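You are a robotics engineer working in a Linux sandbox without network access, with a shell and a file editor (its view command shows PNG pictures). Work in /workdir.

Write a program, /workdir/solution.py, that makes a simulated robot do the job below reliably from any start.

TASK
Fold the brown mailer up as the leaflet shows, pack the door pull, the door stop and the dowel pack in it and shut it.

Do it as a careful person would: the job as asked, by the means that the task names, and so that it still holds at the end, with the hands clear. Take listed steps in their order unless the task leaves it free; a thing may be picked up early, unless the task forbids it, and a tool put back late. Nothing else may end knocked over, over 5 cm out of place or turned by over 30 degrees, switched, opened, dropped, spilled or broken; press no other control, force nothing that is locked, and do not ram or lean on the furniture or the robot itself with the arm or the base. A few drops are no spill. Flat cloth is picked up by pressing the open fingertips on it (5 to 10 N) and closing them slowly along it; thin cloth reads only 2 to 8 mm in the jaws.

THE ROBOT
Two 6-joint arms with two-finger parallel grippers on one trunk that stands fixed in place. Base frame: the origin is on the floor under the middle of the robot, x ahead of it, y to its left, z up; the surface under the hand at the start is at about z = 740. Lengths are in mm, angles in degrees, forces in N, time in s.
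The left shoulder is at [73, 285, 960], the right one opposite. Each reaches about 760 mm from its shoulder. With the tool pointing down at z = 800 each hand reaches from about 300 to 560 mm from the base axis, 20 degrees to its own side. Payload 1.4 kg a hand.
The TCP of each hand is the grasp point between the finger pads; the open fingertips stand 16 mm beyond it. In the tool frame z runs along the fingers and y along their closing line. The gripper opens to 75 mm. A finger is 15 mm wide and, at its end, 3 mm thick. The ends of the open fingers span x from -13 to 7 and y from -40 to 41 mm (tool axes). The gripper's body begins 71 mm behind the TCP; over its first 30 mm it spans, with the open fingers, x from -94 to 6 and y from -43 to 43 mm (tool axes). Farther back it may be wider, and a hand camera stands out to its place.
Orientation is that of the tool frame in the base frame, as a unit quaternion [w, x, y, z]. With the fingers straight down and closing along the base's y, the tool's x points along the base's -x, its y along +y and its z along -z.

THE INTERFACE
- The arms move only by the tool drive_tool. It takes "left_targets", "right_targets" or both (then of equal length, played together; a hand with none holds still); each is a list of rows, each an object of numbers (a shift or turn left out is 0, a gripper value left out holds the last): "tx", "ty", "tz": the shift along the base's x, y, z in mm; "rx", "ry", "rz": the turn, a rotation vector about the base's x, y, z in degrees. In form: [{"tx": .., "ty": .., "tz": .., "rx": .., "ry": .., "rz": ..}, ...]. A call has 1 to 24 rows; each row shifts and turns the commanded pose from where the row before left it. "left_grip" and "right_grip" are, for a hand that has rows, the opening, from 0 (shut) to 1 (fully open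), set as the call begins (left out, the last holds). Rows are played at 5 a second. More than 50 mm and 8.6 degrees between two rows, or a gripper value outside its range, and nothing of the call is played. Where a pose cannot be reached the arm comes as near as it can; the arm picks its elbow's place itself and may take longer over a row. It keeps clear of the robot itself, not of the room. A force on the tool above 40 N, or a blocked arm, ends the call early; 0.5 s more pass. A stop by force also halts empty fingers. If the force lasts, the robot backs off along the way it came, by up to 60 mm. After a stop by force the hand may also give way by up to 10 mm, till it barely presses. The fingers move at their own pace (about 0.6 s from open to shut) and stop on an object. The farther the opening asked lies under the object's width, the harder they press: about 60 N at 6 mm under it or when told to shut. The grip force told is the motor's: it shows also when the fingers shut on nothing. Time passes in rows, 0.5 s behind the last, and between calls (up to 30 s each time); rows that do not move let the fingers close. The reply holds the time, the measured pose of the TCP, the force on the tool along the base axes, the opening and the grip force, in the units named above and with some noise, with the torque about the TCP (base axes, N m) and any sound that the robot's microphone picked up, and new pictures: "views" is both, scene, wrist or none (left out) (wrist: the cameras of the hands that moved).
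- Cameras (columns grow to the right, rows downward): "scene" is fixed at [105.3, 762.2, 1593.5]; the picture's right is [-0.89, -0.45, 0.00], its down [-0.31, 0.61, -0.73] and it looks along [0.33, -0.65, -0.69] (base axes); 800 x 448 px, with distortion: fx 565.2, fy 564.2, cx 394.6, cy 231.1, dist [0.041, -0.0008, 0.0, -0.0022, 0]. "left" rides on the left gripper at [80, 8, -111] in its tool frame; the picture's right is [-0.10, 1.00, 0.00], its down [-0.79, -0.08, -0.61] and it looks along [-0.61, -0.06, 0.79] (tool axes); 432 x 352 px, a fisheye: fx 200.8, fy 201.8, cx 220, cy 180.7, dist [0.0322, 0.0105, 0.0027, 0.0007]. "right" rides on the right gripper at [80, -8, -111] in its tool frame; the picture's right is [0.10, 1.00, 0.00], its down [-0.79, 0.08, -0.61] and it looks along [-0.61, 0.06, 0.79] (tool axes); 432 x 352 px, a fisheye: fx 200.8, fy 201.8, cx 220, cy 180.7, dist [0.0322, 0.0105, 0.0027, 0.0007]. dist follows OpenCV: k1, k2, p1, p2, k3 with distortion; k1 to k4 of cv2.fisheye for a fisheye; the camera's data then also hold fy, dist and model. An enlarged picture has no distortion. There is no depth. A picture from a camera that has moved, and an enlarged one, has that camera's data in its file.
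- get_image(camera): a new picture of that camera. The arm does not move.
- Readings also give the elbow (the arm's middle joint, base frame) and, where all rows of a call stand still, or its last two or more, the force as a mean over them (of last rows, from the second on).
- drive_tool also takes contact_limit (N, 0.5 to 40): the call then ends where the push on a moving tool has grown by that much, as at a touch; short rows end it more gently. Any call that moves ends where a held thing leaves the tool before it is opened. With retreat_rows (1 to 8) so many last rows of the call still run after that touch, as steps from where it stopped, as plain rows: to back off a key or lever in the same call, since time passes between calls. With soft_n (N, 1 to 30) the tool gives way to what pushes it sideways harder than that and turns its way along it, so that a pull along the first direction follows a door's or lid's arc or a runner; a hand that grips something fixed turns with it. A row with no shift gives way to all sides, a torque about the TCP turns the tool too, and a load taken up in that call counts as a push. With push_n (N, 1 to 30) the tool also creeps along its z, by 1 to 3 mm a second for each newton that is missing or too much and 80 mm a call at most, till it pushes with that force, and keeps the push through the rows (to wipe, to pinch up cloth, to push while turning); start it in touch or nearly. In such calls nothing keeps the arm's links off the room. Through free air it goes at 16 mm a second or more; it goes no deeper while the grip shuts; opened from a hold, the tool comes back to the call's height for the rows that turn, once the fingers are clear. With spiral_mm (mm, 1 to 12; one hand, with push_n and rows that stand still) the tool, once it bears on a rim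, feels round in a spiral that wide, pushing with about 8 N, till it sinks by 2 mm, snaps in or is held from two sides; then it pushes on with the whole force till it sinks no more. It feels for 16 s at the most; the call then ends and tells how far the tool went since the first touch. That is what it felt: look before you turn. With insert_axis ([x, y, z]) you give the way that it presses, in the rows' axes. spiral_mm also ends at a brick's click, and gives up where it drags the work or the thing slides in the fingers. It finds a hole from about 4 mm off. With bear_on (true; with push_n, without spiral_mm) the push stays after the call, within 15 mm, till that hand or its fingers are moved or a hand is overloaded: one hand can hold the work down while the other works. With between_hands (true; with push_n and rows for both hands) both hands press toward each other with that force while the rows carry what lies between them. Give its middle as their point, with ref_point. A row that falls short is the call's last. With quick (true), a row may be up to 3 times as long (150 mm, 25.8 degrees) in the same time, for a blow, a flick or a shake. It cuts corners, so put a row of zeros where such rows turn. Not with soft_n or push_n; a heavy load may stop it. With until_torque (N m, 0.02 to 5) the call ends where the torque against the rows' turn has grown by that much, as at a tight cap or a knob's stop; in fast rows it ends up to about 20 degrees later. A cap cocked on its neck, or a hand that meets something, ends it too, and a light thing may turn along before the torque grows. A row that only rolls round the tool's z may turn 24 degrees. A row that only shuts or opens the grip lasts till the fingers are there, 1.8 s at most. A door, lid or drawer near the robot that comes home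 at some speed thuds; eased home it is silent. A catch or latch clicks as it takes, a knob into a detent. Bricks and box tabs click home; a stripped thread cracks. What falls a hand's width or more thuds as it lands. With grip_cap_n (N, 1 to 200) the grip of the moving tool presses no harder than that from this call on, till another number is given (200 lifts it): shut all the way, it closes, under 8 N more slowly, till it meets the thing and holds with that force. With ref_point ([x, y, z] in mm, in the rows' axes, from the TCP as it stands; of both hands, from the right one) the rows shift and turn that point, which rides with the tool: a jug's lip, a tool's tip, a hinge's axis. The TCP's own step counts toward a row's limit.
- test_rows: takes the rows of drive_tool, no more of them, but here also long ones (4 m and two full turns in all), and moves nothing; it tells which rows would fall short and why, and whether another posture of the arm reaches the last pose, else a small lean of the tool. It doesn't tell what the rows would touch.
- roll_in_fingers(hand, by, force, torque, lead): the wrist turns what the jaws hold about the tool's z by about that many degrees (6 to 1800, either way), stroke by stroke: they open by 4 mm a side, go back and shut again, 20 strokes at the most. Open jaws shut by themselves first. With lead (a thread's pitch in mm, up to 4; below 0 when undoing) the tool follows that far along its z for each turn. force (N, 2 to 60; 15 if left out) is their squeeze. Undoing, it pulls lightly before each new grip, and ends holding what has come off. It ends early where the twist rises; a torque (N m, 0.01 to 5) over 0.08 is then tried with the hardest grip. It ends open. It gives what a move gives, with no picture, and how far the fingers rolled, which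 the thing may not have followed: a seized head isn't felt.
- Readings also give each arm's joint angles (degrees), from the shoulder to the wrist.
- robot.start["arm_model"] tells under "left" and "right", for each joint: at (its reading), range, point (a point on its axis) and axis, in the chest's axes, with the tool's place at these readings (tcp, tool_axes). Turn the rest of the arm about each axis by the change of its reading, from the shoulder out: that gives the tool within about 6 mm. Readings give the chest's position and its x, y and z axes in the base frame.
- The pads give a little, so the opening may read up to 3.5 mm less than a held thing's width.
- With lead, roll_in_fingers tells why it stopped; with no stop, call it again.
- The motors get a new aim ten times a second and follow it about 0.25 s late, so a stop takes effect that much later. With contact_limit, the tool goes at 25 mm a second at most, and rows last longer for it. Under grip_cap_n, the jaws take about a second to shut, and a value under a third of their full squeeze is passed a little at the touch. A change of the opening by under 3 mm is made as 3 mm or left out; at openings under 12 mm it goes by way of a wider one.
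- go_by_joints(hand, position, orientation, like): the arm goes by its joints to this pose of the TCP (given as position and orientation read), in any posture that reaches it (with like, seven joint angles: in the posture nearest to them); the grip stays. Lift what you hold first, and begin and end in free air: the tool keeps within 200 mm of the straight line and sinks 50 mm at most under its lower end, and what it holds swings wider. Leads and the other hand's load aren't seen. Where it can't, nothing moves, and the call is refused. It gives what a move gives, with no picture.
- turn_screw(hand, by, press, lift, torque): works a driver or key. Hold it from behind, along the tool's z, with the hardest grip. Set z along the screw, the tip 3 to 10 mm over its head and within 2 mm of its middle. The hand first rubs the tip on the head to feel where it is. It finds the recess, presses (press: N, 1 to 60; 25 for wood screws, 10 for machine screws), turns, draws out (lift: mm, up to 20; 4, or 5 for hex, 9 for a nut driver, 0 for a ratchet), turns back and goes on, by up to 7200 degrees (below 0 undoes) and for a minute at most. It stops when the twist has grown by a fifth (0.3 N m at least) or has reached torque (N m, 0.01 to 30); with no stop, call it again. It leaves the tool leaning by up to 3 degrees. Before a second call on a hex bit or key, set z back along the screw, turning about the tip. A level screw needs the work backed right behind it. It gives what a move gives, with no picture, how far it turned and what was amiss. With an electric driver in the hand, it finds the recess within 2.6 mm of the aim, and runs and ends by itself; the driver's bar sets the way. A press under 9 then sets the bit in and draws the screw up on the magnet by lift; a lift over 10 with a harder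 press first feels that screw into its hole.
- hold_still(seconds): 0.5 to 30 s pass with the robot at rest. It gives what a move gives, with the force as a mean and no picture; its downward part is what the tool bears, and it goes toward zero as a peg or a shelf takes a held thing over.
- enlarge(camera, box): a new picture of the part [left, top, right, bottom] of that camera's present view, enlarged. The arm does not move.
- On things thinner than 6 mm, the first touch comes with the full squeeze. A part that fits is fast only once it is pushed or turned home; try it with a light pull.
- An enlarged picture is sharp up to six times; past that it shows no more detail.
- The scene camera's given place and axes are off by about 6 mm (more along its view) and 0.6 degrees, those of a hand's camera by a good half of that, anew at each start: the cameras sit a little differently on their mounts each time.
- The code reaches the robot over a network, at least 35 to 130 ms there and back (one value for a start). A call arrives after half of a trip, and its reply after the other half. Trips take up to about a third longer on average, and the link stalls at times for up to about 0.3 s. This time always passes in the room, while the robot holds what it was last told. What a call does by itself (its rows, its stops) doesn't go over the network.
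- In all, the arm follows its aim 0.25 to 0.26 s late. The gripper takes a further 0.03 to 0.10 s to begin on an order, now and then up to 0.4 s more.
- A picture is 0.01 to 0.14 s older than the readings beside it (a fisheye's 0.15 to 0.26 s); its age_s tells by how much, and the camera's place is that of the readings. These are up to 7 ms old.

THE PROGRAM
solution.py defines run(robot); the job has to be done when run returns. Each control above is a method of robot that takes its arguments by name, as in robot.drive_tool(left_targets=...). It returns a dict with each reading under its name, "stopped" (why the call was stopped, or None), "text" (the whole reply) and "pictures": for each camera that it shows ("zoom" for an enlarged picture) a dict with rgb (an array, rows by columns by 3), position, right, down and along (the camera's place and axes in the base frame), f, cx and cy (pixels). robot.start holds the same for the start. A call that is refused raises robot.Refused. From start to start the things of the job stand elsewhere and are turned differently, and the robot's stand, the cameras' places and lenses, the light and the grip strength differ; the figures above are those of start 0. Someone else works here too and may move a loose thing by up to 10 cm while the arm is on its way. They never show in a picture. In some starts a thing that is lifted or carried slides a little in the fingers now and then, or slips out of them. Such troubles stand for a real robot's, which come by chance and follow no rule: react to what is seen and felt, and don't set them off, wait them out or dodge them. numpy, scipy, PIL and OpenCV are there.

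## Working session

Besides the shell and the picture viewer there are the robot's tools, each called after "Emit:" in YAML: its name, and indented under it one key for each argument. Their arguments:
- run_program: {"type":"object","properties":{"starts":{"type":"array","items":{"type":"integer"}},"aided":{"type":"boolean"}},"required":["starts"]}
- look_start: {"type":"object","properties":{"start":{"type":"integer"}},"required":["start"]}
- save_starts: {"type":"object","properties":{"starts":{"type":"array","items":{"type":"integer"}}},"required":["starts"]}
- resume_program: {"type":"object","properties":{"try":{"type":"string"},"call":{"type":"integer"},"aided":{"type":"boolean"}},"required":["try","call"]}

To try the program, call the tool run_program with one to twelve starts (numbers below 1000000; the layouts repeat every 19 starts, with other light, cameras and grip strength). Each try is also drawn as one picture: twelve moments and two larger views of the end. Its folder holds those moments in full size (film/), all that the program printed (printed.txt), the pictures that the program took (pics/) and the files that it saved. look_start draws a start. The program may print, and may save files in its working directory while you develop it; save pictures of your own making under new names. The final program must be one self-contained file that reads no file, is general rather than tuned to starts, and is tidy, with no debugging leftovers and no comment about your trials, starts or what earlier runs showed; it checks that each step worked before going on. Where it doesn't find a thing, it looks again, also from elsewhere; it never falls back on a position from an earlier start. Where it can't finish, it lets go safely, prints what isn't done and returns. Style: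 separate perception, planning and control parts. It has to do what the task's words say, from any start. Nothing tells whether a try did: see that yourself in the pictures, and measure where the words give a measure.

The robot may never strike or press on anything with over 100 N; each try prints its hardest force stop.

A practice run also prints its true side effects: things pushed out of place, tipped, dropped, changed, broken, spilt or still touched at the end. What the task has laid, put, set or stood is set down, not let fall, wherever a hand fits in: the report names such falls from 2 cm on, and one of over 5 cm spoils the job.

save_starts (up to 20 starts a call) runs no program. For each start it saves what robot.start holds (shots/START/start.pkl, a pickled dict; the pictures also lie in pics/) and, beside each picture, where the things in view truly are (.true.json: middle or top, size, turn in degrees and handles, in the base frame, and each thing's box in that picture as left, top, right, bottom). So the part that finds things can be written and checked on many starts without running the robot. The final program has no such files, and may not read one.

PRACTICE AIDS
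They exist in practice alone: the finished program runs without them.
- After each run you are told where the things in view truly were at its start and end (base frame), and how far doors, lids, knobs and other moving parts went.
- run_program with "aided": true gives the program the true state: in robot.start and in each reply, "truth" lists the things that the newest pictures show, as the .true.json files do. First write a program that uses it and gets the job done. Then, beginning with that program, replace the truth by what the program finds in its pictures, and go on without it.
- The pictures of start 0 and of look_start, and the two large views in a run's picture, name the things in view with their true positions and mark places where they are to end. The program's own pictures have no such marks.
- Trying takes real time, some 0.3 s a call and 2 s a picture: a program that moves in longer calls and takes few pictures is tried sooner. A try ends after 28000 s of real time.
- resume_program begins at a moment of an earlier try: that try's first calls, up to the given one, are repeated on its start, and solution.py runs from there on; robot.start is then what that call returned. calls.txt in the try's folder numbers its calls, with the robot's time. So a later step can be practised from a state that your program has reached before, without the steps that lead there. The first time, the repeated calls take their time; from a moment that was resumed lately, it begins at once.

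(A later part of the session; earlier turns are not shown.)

View /workdir/tmp/m.png

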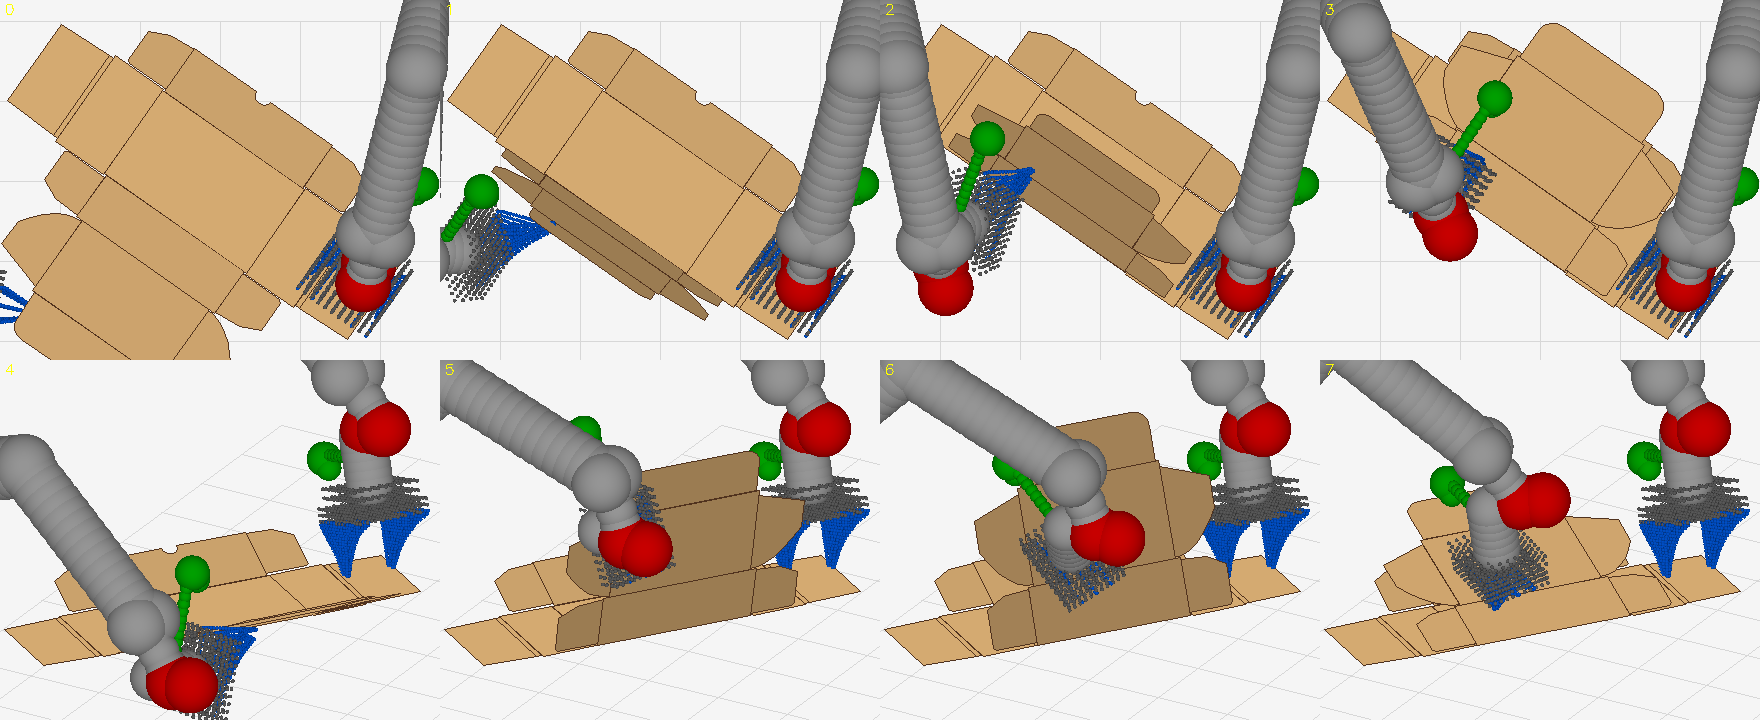

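```bash
cd /workdir && cat b.sh d.sh && cat core.py
```

```text
python3 build.py core.py motion.py sight.py base.py devx.py "$@"
cat $(ls -d runs/* | tail -1)/dbg.txt | cut -c1-${1:-200} | head -${2:-60}
import copy

import cv2
import numpy as np
from scipy.ndimage import gaussian_filter, map_coordinates
from scipy.optimize import least_squares
from scipy.spatial.transform import Rotation

TABLE = 740.0
UP = np.array([0.0, 0.0, 1.0])


def unit(v):
    v = np.asarray(v, float)
    return v / np.linalg.norm(v)


def cos(a):
    return np.cos(np.radians(a))


def sin(a):
    return np.sin(np.radians(a))


def heading(v):
    return np.degrees(np.arctan2(v[1], v[0]))


def wrap(a, period=360):
    return (a + period / 2) % period - period / 2


def turn(axis, angle):
    """Rotation matrix for an angle about a unit axis."""
    x, y, z = axis
    c, s = cos(angle), sin(angle)
    k = 1 - c
    return np.array([[c + x * x * k, x * y * k - z * s, x * z * k + y * s],
                     [y * x * k + z * s, c + y * y * k, y * z * k - x * s],
                     [z * x * k - y * s, z * y * k + x * s, c + z * z * k]])


def from_rotvec(v):
    return Rotation.from_rotvec(np.radians(v)).as_matrix()


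def to_rotvec(rot):
    return np.degrees(Rotation.from_matrix(rot).as_rotvec())


def from_quat(q):
    return Rotation.from_quat([q[1], q[2], q[3], q[0]]).as_matrix()


def axes(fingers, camera):
    """Tool orientation from the way the fingers point and the side on which the camera sits."""
    z = unit(fingers)
    x = unit(np.asarray(camera, float) - z * (np.asarray(camera, float) @ z))
    return np.column_stack([x, np.cross(z, x), z])


def leaning(azimuth, tilt=0, roll=0):
    """Tool orientation with the fingers tilted from straight down toward an azimuth."""
    return turn(UP, azimuth) @ turn((0, 1, 0), -tilt) @ np.diag([-1.0, 1, -1]) @ turn(UP, roll)


class Chain:
    """Kinematics of one arm."""
    JOINTS = [0, 1, 3, 4, 5, 6]
    STRETCHED = np.array([[180], [180], [158], [180], [180], [180]])

    def __init__(self, model, chest=(0, 0, 960.0)):
        self.at = np.array(model['at'])[self.JOINTS]
        self.range = np.minimum(np.array(model['range'])[self.JOINTS], self.STRETCHED)
        self.points = np.array(model['point'])[self.JOINTS] + chest
        self.axes = np.array([unit(model['axis'][j]) for j in self.JOINTS])
        self.tcp = np.array(model['tcp']) + chest
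        self.rot = Rotation.from_matrix(np.array(model['tool_axes']).T).as_matrix()

    def corrected(self, errors):
        """This chain with offsets in its six joints and a tilt of its mount."""
        chain, tilt, foot = copy.copy(self), from_rotvec(errors[6:9]), self.points[0]
        chain.at = self.at - errors[:6]
        chain.points, chain.tcp = foot + (self.points - foot) @ tilt.T, foot + tilt @ (self.tcp - foot)
        chain.axes, chain.rot = self.axes @ tilt.T, tilt @ self.rot
        return chain

    def links(self, q):
        """TCP, tool axes, and a point and the direction of each joint axis."""
        rot, shift, points, directions = np.eye(3), np.zeros(3), [], []
        for point, axis, angle in zip(self.points, self.axes, q - self.at):
            points.append(rot @ point + shift)
            directions.append(rot @ axis)
            step = turn(axis, angle)
            shift = shift + rot @ (point - step @ point)
            rot = rot @ step
        return rot @ self.tcp + shift, rot @ self.rot, np.array(points), np.array(directions)

    def pose(self, q):
        return self.links(q)[:2]

    def solve(self, tcp, rot, q, steps=60):
        """Joint angles for a pose, sought from q, and by how much they miss it."""
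        low, high = self.range.T
        best, damping = None, 100.0
        for _ in range(steps):
            p, r, points, directions = self.links(q)
            error = np.r_[tcp - p, 200 * np.radians(to_rotvec(rot @ r.T))]
            miss = np.linalg.norm(error)
            if best is None or miss < best[1]:
                best = q, miss, error, np.c_[np.cross(directions, p - points), 200 * directions].T
                damping = max(100.0, damping / 3)
            else:
                damping *= 6
            q, miss, error, jac = best
            if miss < 0.05 or damping > 1e7:
                break
            push = jac.T @ error
            jac = jac * ~(((q <= low) & (push < 0)) | ((q >= high) & (push > 0)))
            step = np.degrees(jac.T @ np.linalg.solve(jac @ jac.T + damping * np.eye(6), error))
            q = np.clip(q + step * 25 / max(25, np.abs(step).max()), low, high)
        return best[:2]


def mailer_panels():
    """Outline, hinge and parent of each panel, in the plane of the flat blank: u across, v toward the lid."""
    panels = {}

    def add(name, parent, pivot, axis, outline):
        panels[name] = dict(parent=parent, pivot=np.array([*pivot, 0.0]), axis=np.array([*axis, 0.0]),
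                            outline=np.array(outline, float))

    def both(half):
        return half + [(-u, v) for u, v in half[::-1]]

    add('base', None, (0, 0), (1, 0), both([(108.3, -64), (108.3, 64)]))
    add('front', 'base', (0, -64), (-1, 0),
        both([(0.1, -126), (6, -127.5), (10, -132), (11, -136.5), (105.3, -136.5), (105.3, -64)]))
    add('back', 'base', (0, 64), (1, 0), both([(105.3, 64), (105.3, 137)]))
    add('lid', 'back', (0, 137), (1, 0), both([(97.3, 137), (97.3, 261.4)]))
    add('tuck', 'lid', (0, 261.4), (1, 0),
        both([(93, 261.4), (93, 306), (91.3, 314.4), (86.6, 321.6), (79.4, 326.3), (71, 328)]))
    flaps = [
        ('front ear', 'front', 105, [(105, -135), (140, -132.5), (165, -119.3), (165, -71), (161, -67.3), (105, -67.3)]),
        ('back ear', 'back', 105, [(105, 67.3), (161, 67.3), (165, 71), (165, 119.3), (140, 132.5), (105, 135)]),
        ('outer', 'base', 108.3, [(108.3, -65.2), (181.3, -65.2), (181.3, 65.2), (108.3, 65.2)]),
        ('top', 'outer', 181.3, [(181.3, -61.3), (188.1, -61.2), (188.1, 61.2), (181.3, 61.3)]),
        ('inner', 'top', 188.1, [(188.1, -61.2), (259.7, -58.2), (259.7, 58.2), (188.1, 61.2)]),
        ('wing', 'lid', 97.1, [(97.1, 139), (107, 140), (118, 144), (129, 151), (141, 162), (152, 175.5),
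                               (162, 191), (162, 231), (97.1, 254)])]
    for side, s in (('right', 1), ('left', -1)):
        for name, parent, u, outline in flaps:
            parent = parent if parent in panels else f'{side} {parent}'
            add(f'{side} {name}', parent, (s * u, 0), (0, -s), [(s * a, b) for a, b in outline][::s])
    return panels


PANELS = mailer_panels()
CARD = 3.0


def inside(outline, points):
    """Which points lie in a polygon."""
    x, y = points[..., 0, None], points[..., 1, None]
    a, b = outline, np.roll(outline, -1, 0)
    slope = (b[:, 0] - a[:, 0]) / (b[:, 1] - a[:, 1] + 1e-12)
    return (((a[:, 1] > y) != (b[:, 1] > y)) & (x < a[:, 0] + slope * (y - a[:, 1]))).sum(-1) % 2 == 1


class Mailer:
    """Where the mailer lies and how far each crease is folded."""

    def __init__(self, x, y, yaw, folds=None):
        self.x, self.y, self.yaw = x, y, yaw
        self.folds = dict(folds or {})
        self.rot = turn(UP, yaw)
        self.origin = np.array([x, y, TABLE])

    def point(self, local):
        return self.origin + np.asarray(local, float) @ self.rot.T

    def local(self, point):
        return (np.asarray(point, float) - self.origin) @ self.rot

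    def folded(self, folds):
        return Mailer(self.x, self.y, self.yaw, {**self.folds, **folds})

    def frames(self):
        """Rotation and shift that take each panel's mid-plane from the flat blank into the room."""
        frames = {'base': (self.rot, self.origin + UP * CARD / 2)}
        for name, panel in PANELS.items():
            if panel['parent']:
                rot, shift = frames[panel['parent']]
                fold = turn(panel['axis'], self.folds.get(name, 0))
                frames[name] = rot @ fold, shift + rot @ (panel['pivot'] - fold @ panel['pivot'])
        return frames
```

```bash
cd /workdir && cat motion.py && cat base.py && cat devx.py && cat tape.py tp.py
```

```text
from core import *

FINGERTIP = 16.0
JAW = 75.0
NO_FORCE = np.zeros(3)


class Setback(Exception):
    """A step did not go as planned."""


class Arm:
    """Turns wanted fingertip poses and forces into joint aims that allow for soft joints, friction and play."""
    STIFFNESS = np.array([80, 80, 80, 10, 10, 10.0])
    FRICTION = np.array([0.35, 1.25, 0.88, 0.7, 0.82, 0.52])
    PLAY = np.array([0.19, 0.06, 0.05, 0.08, 0.1, 0.0])

    def __init__(self, name, start):
        self.name = name
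        self.side = 1 if name == 'left' else -1
        self.stated = self.chain = Chain(start['arm_model'][name])
        self.bias = np.array([0, 0, -0.25, 0, 0, 0])
        self.point = np.array([0, 0, FINGERTIP])
        self.grip = None
        self.read(start)
        self.restart()

    def read(self, reply):
        rough = np.array(reply[self.name + '_joint angles'])[Chain.JOINTS]
        self.reading = self.stated.solve(np.array(reply[self.name + '_position']),
                                         from_quat(reply[self.name + '_orientation']), rough, steps=4)[0]
        self.gap = reply[self.name + '_finger_gap']
        self.load = np.array(reply[self.name + '_wrist_force'])

    def restart(self):
        """Plan on from where the arm stands."""
        self.aim = self.wanted = self.farthest = self.reading
        self.sense = np.zeros(6)
        self.force = NO_FORCE
        self.queue = []

    @property
    def q(self):
        """The joint angles, which trail their motors by the play."""
        return self.reading - self.PLAY * self.sense

    def pose(self, q=None):
        """Place of the working point, and the tool axes."""
        tcp, rot = self.chain.pose(self.q if q is None else q)
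        return tcp + rot @ self.point, rot

    def planned(self):
        return self.pose(self.wanted)

    def solve(self, place, rot, q):
        return self.chain.solve(place - rot @ self.point, rot, q)

    def posture(self, place, rot):
        """Joint readings for a pose, wherever the arm stands now, and by how much they miss it."""
        azimuth = heading(place - self.chain.points[0])
        best = None
        for roll in (0, -80, 80):
            found = self.solve(place, rot, np.array([azimuth, 50, 60, 40, 90, roll]))
            best = found if best is None or found[1] < best[1] else best
            if best[1] < 0.1:
                break
        return best

    def step(self, q, force):
        moved = q - self.farthest
        self.sense = np.where((moved * self.sense <= 0) & (np.abs(moved) > 0.15), np.sign(moved), self.sense)
        self.farthest = np.where(moved * self.sense > 0, q, self.farthest)
        tcp, rot, points, directions = self.chain.links(q)
        torque = np.cross(directions, tcp + rot @ self.point - points) @ force / 1000
        aim = q + self.bias + (self.FRICTION + self.PLAY) * self.sense + np.degrees(torque / self.STIFFNESS)
        self.queue.append(np.clip(aim, self.chain.range[:, 0] + 0.3, self.chain.range[:, 1] - 0.3))
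        self.wanted, self.force = q, force

    def line(self, place=None, rot=None, force=None, speed=120, spin=35, rows=1):
        """Queue a straight move of the working point, ending with this force on what it touches."""
        p0, r0 = self.planned()
        f0 = self.force
        shift = np.zeros(3) if place is None else place - p0
        swing = np.zeros(3) if rot is None else to_rotvec(rot @ r0.T)
        force = f0 if force is None else np.asarray(force, float)
        rows = int(max(rows, np.ceil(5 * max(np.linalg.norm(shift) / speed, np.linalg.norm(swing) / spin) - 0.02)))
        for f in np.arange(1, rows + 1) / rows:
            q, miss = self.solve(p0 + f * shift, from_rotvec(f * swing) @ r0, self.wanted)
            if miss > 2: say('   IK miss', self.name, round(miss, 1), p0 + f * shift, q)
            if miss > 15:
                raise Setback(f'the {self.name} arm cannot reach there')
            self.step(q, f0 + f * (force - f0))

    def swing(self, place, rot):
        """Queue a move through free air by the joints."""
        q, miss = self.posture(place, rot)
        if miss > 15:
            say('   IK miss swing', self.name, round(miss, 1), place, q)
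            raise Setback(f'the {self.name} arm cannot reach there')
        q0 = self.wanted
        p0, r0 = self.planned()
        rows = 3 + int(max(np.abs(q - q0).max() / 6, np.linalg.norm(place - p0) / 32,
                           np.linalg.norm(to_rotvec(rot @ r0.T)) / 6))
        for f in np.arange(1, rows + 1) / rows:
            self.step(q0 + (q - q0) * (1 - cos(180 * f)) / 2, NO_FORCE)

    def correct(self):
        """Queue a nudge that takes out what is left of the error at the end of a free move."""
        error = self.wanted - self.q
        sense = np.where(np.abs(error) > 0.1, np.sign(error), self.sense)
        nudge = np.where(np.abs(error) > 0.1, error + 0.8 * (self.FRICTION + self.PLAY) * (sense - self.sense), 0)
        self.queue.append(self.aim + nudge)
        self.sense, self.farthest = sense, self.wanted

    def use(self, finger=None, gap=None):
        """Work with the middle of the fingertips, or with the one fingertip that lies toward a direction."""
        across = 0 if finger is None else np.sign(self.planned()[1][:, 1] @ finger) * (self.gap if gap is None else gap) / 2
        self.point = np.array([0, across, FINGERTIP])

    def open(self, gap):
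        self.grip = float(np.clip(gap / JAW, 0, 1))


class Rig:
    """Plays the queued moves of both arms."""

    def __init__(self, robot):
        self.robot = robot
        self.left, self.right = Arm('left', robot.start), Arm('right', robot.start)
        self.arms = self.left, self.right

    def note(self, reply):
        for arm in self.arms:
            arm.read(reply)
        return reply

    def go(self, still=0, **options):
        arms = [arm for arm in self.arms if arm.queue or arm.grip is not None]
        count = max(1, max(len(arm.queue) for arm in arms)) + still
        rows = {arm: [] for arm in arms}
        for i in range(count):
            steps = {}
            for arm in arms:
                p0, r0 = arm.stated.pose(arm.aim)
                arm.aim = arm.queue[i] if i < len(arm.queue) else arm.aim
                p1, r1 = arm.stated.pose(arm.aim)
                steps[arm] = np.r_[p1 - p0, to_rotvec(r1 @ r0.T)]
            parts = 1 + int(max(max(np.linalg.norm(s[:3]) / 49, np.linalg.norm(s[3:]) / 8.5) for s in steps.values()))
            for arm in arms:
                rows[arm] += [dict(zip(('tx', 'ty', 'tz', 'rx', 'ry', 'rz'), (steps[arm] / parts).tolist()))] * parts
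        options.update({arm.name + '_grip': arm.grip for arm in arms if arm.grip is not None})
        for arm in arms:
            arm.queue, arm.grip = [], None
        for i in range(0, len(rows[arms[0]]), 24):
            reply = self.note(self.robot.drive_tool(**{a.name + '_targets': rows[a][i:i + 24] for a in arms}, **options))
            if reply['stopped'] or 'short' in reply['text']:
                say('   STOP', reply['stopped'], reply['text'][:600])
                raise Setback('a move was cut short')
        return reply

    def settle(self, arm, tolerance=1.5):
        """Play what is queued and bring the arm onto its planned place."""
        self.go(still=2)
        for _ in range(3):
            if np.linalg.norm(arm.pose()[0] - arm.planned()[0]) > tolerance:
                arm.correct()
                self.go(still=2)
from sight import *


def rest_pose(arm):
    """Where an arm waits: high, on its own side and out of the other's way."""
    return np.array([250, 470 * arm.side, 960.0]), leaning(35 * arm.side)


def viewpoints(arm, camera, target, count):
    """Varied hand poses from which the camera faces the target."""
    spread = np.random.default_rng(1)
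    poses = []
    for _ in range(600):
        azimuth = heading(target - arm.chain.points[0])
        rot = from_rotvec([*spread.uniform(-32, 32, 2), 0]) @ leaning(azimuth, 8, spread.uniform(-95, 95))
        gaze = rot @ unit([-0.35, 0, 1])
        place = target + [*spread.uniform(-40, 40, 2), 0] - gaze * spread.uniform(240, 380)
        place = place - rot @ (camera.nominal[0] - arm.point)
        if not (290 < place[0] < 490 and -70 < place[1] * arm.side < 300 and place[2] > TABLE + 100):
            continue
        q, miss = arm.posture(place, rot)
        if miss < 0.5 and np.abs(q[:, None] - arm.chain.range).min() > 8:
            poses.append((q[5], place, rot))
        if len(poses) == count:
            break
    return [pose[1:] for pose in sorted(poses, key=lambda pose: pose[0])]


class Bench(Rig):
    """The robot with its cameras, and what it knows of the mailer."""

    def __init__(self, robot):
        super().__init__(robot)
        self.cameras = {arm: HandCamera(arm, robot.start) for arm in self.arms}
        self.box = None

    def shoot(self, arm):
        self.reply = self.robot.get_image(camera=arm.name)
        return self.cameras[arm].view(self.reply['pictures'][arm.name])

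    def rest(self, *arms):
        for arm in arms:
            arm.use()
            arm.swing(*rest_pose(arm))
        self.go()

    def calibrate(self):
        found = []
        for arm in self.arms:
            view = self.cameras[arm].view(self.robot.start['pictures'][arm.name])
            blank = search_blank(view)
            found.append((register(view, blank)[1], blank))
        blank = max(found, key=lambda item: item[0])[1]
        self.rest(*self.arms)
        sightings = []
        for arm in self.arms:
            camera, lags = self.cameras[arm], []
            target = 0.5 * blank.point([0, 50, 0]) + 0.5 * np.array([400, 90 * arm.side, TABLE])
            for pose in viewpoints(arm, camera, target, 10):
                arm.swing(*pose)
                self.go(still=2)
                view, fitting = sight_blank(self.shoot(arm), blank)
                lags.append(arm.wanted - arm.q)
                if fitting > 100:
                    sightings.append((camera, arm.q, view))
            arm.bias = arm.bias + 0.7 * np.mean(lags, 0)
            self.rest(arm)
        self.box, misfit = calibrate(sightings, blank)
        say('calibrated', len(sightings), round(misfit, 2), [self.box.x, self.box.y, self.box.yaw], *[np.r_[a.stated.at - a.chain.at, self.cameras[a].mount] for a in self.arms])

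    def find_flat(self, arm):
        view = self.shoot(arm)
        seen, fitting = sight_blank(view, self.box)
        rot = view.rot @ seen.rot.T
        place = view.place + rot @ (self.box.origin - seen.place)
        self.box = Mailer(place[0], place[1], heading(rot @ self.box.rot[:, 0]), self.box.folds)
        say('flat', fitting, place, self.box.yaw)

    def drag(self, arm, handle, goal, closing):
        """Slide the mailer to a goal with both open fingertips pressed on a spot of it."""
        box = self.box
        spin = wrap(goal.yaw - box.yaw)
        start = box.point(handle)
        rot = leaning(closing - spin / 2)
        arm.use()
        arm.open(JAW)
        arm.swing(start + 70 * UP, rot)
        self.go()
        arm.line(start + 10 * UP, speed=70)
        arm.line(start, speed=20)
        arm.line(force=-12 * UP, rows=3)
        self.go()
        self.show(arm)
        count = 1 + int(max(abs(spin) / 4, np.linalg.norm(goal.origin - box.origin) / 12))
        for f in np.arange(1, count + 1) / count:
            place = start + f * (goal.point(handle) - start)
            arm.line(place, turn(UP, f * spin) @ rot, force=-12 * UP + 6.5 * unit(goal.point(handle) - start + 1e-3))
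        self.go()
        self.show(arm)
        arm.line(force=NO_FORCE, rows=3)
        arm.line(goal.point(handle) + 150 * UP)
        self.go(still=1)
        self.box = goal
from base import *
np.set_printoptions(precision=1,suppress=True,linewidth=200)
def say(*a):
    with open('dbg.txt','a') as f: print(*[round(float(x),1) if isinstance(x,float) else np.array(x) if isinstance(x,list) and x and isinstance(x[0],float) else x for x in a],file=f)
def pname(n): return n.replace('brown mailer ','').replace(' wall top',' top').replace(' wall','').replace('lid wing','wing').replace('tuck flap','tuck')
def short(n): return n.replace('left ','L').replace('right ','R').replace('front ear','fe').replace('back ear','be')
class DevMix:
    def note(s,r):
        if 'left_position' in r: Rig.note(s,r)
        for l in r['text'].split('\n'):
            if 'sound' in l or 'click' in l or 'heard' in l: say('   SOUND',l)
        return r
    def n(s): return s.robot.__dict__.get('n',0)
    def show(s,a,tag=''):
        p,R=a.pose();p0,R0=a.planned();say(f'[{s.n()}]',tag,a.name[0],'tip',s.box.local(p),'err',(p-p0)@s.box.rot,to_rotvec(R@R0.T)@s.box.rot,'F',a.load@s.box.rot,'gap',a.gap)
    def tie(s):
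        t=[t for t in s.robot.start['truth'] if t['name']=='brown mailer'][0];s.T0=Mailer(*t['centre'][:2],t['yaw']),s.box
    def cal(s,p): return s.T0[1].point(s.T0[0].local(p))
    def truth(s,r,tag='',take=True):
        T=r.get('truth',[]);box=s.box;F={pname(t['name']):t['now'] for t in T if 'now' in t};txt=''
        for t in T:
            if t['name']=='brown mailer':
                p=s.cal(t['centre']);box=Mailer(p[0],p[1],t['yaw']+s.T0[1].yaw-s.T0[0].yaw,box.folds);txt=f"{p[0]:.0f} {p[1]:.0f} z{t['centre'][2]:.0f} yaw {box.yaw:.1f} tilt {t['tilt']}"
        say(f'[{s.n()}]',tag,'TRUTH',txt,' '.join(f"{short(k)}={v:.0f}" for k,v in sorted(F.items()) if abs(v)>.7))
        if take: s.box=box.folded(F)
    def look(s,c='scene',tag='',box=None,take=True):
        r=s.note(s.robot.get_image(camera=c) if box is None else s.robot.enlarge(camera=c,box=box));s.truth(r,tag,take);return r
class Dev(DevMix,Bench):pass
import pickle as _pk
class Tape:
    "development only: records replies; replays the first calls of an earlier try before going live"
    def __init__(s,robot):
        s.r=robot;s.Refused=robot.Refused;s.old=[];s.n=0;s.f=open('tape.pkl','wb');s.start=robot.start
        if RESUME:
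            f=open(f'/workdir/runs/{RESUME[0]}/tape.pkl','rb');s.start=_pk.load(f);s.old=[_pk.load(f) for _ in range(RESUME[1])]
        _pk.dump(s.start,s.f)
    def __getattr__(s,name):
        def call(**k):
            if s.n<len(s.old):
                n0,k0,r=s.old[s.n]
                if n0!=name: raise RuntimeError(f'tape differs at {s.n+1}: {n0} vs {name}')
            else:
                try:r=dict(getattr(s.r,name)(**k))
                except s.Refused as e:r=str(e)
            s.n+=1;_pk.dump((name,k,r),s.f);s.f.flush()
            if s.n==len(s.old): open('dbg.txt','w').write(f'--- live after call {s.n}\n')
            if isinstance(r,str):raise s.Refused(r)
            return r
        return call
_run=run
def run(robot): _run(Tape(robot))
import pickle,glob
def tape(n):
    f=open(glob.glob(f'/workdir/runs/{n}*/tape.pkl')[0],'rb');st=pickle.load(f);L=[]
    while True:
        try:L.append(pickle.load(f))
        except EOFError:return st,L
```

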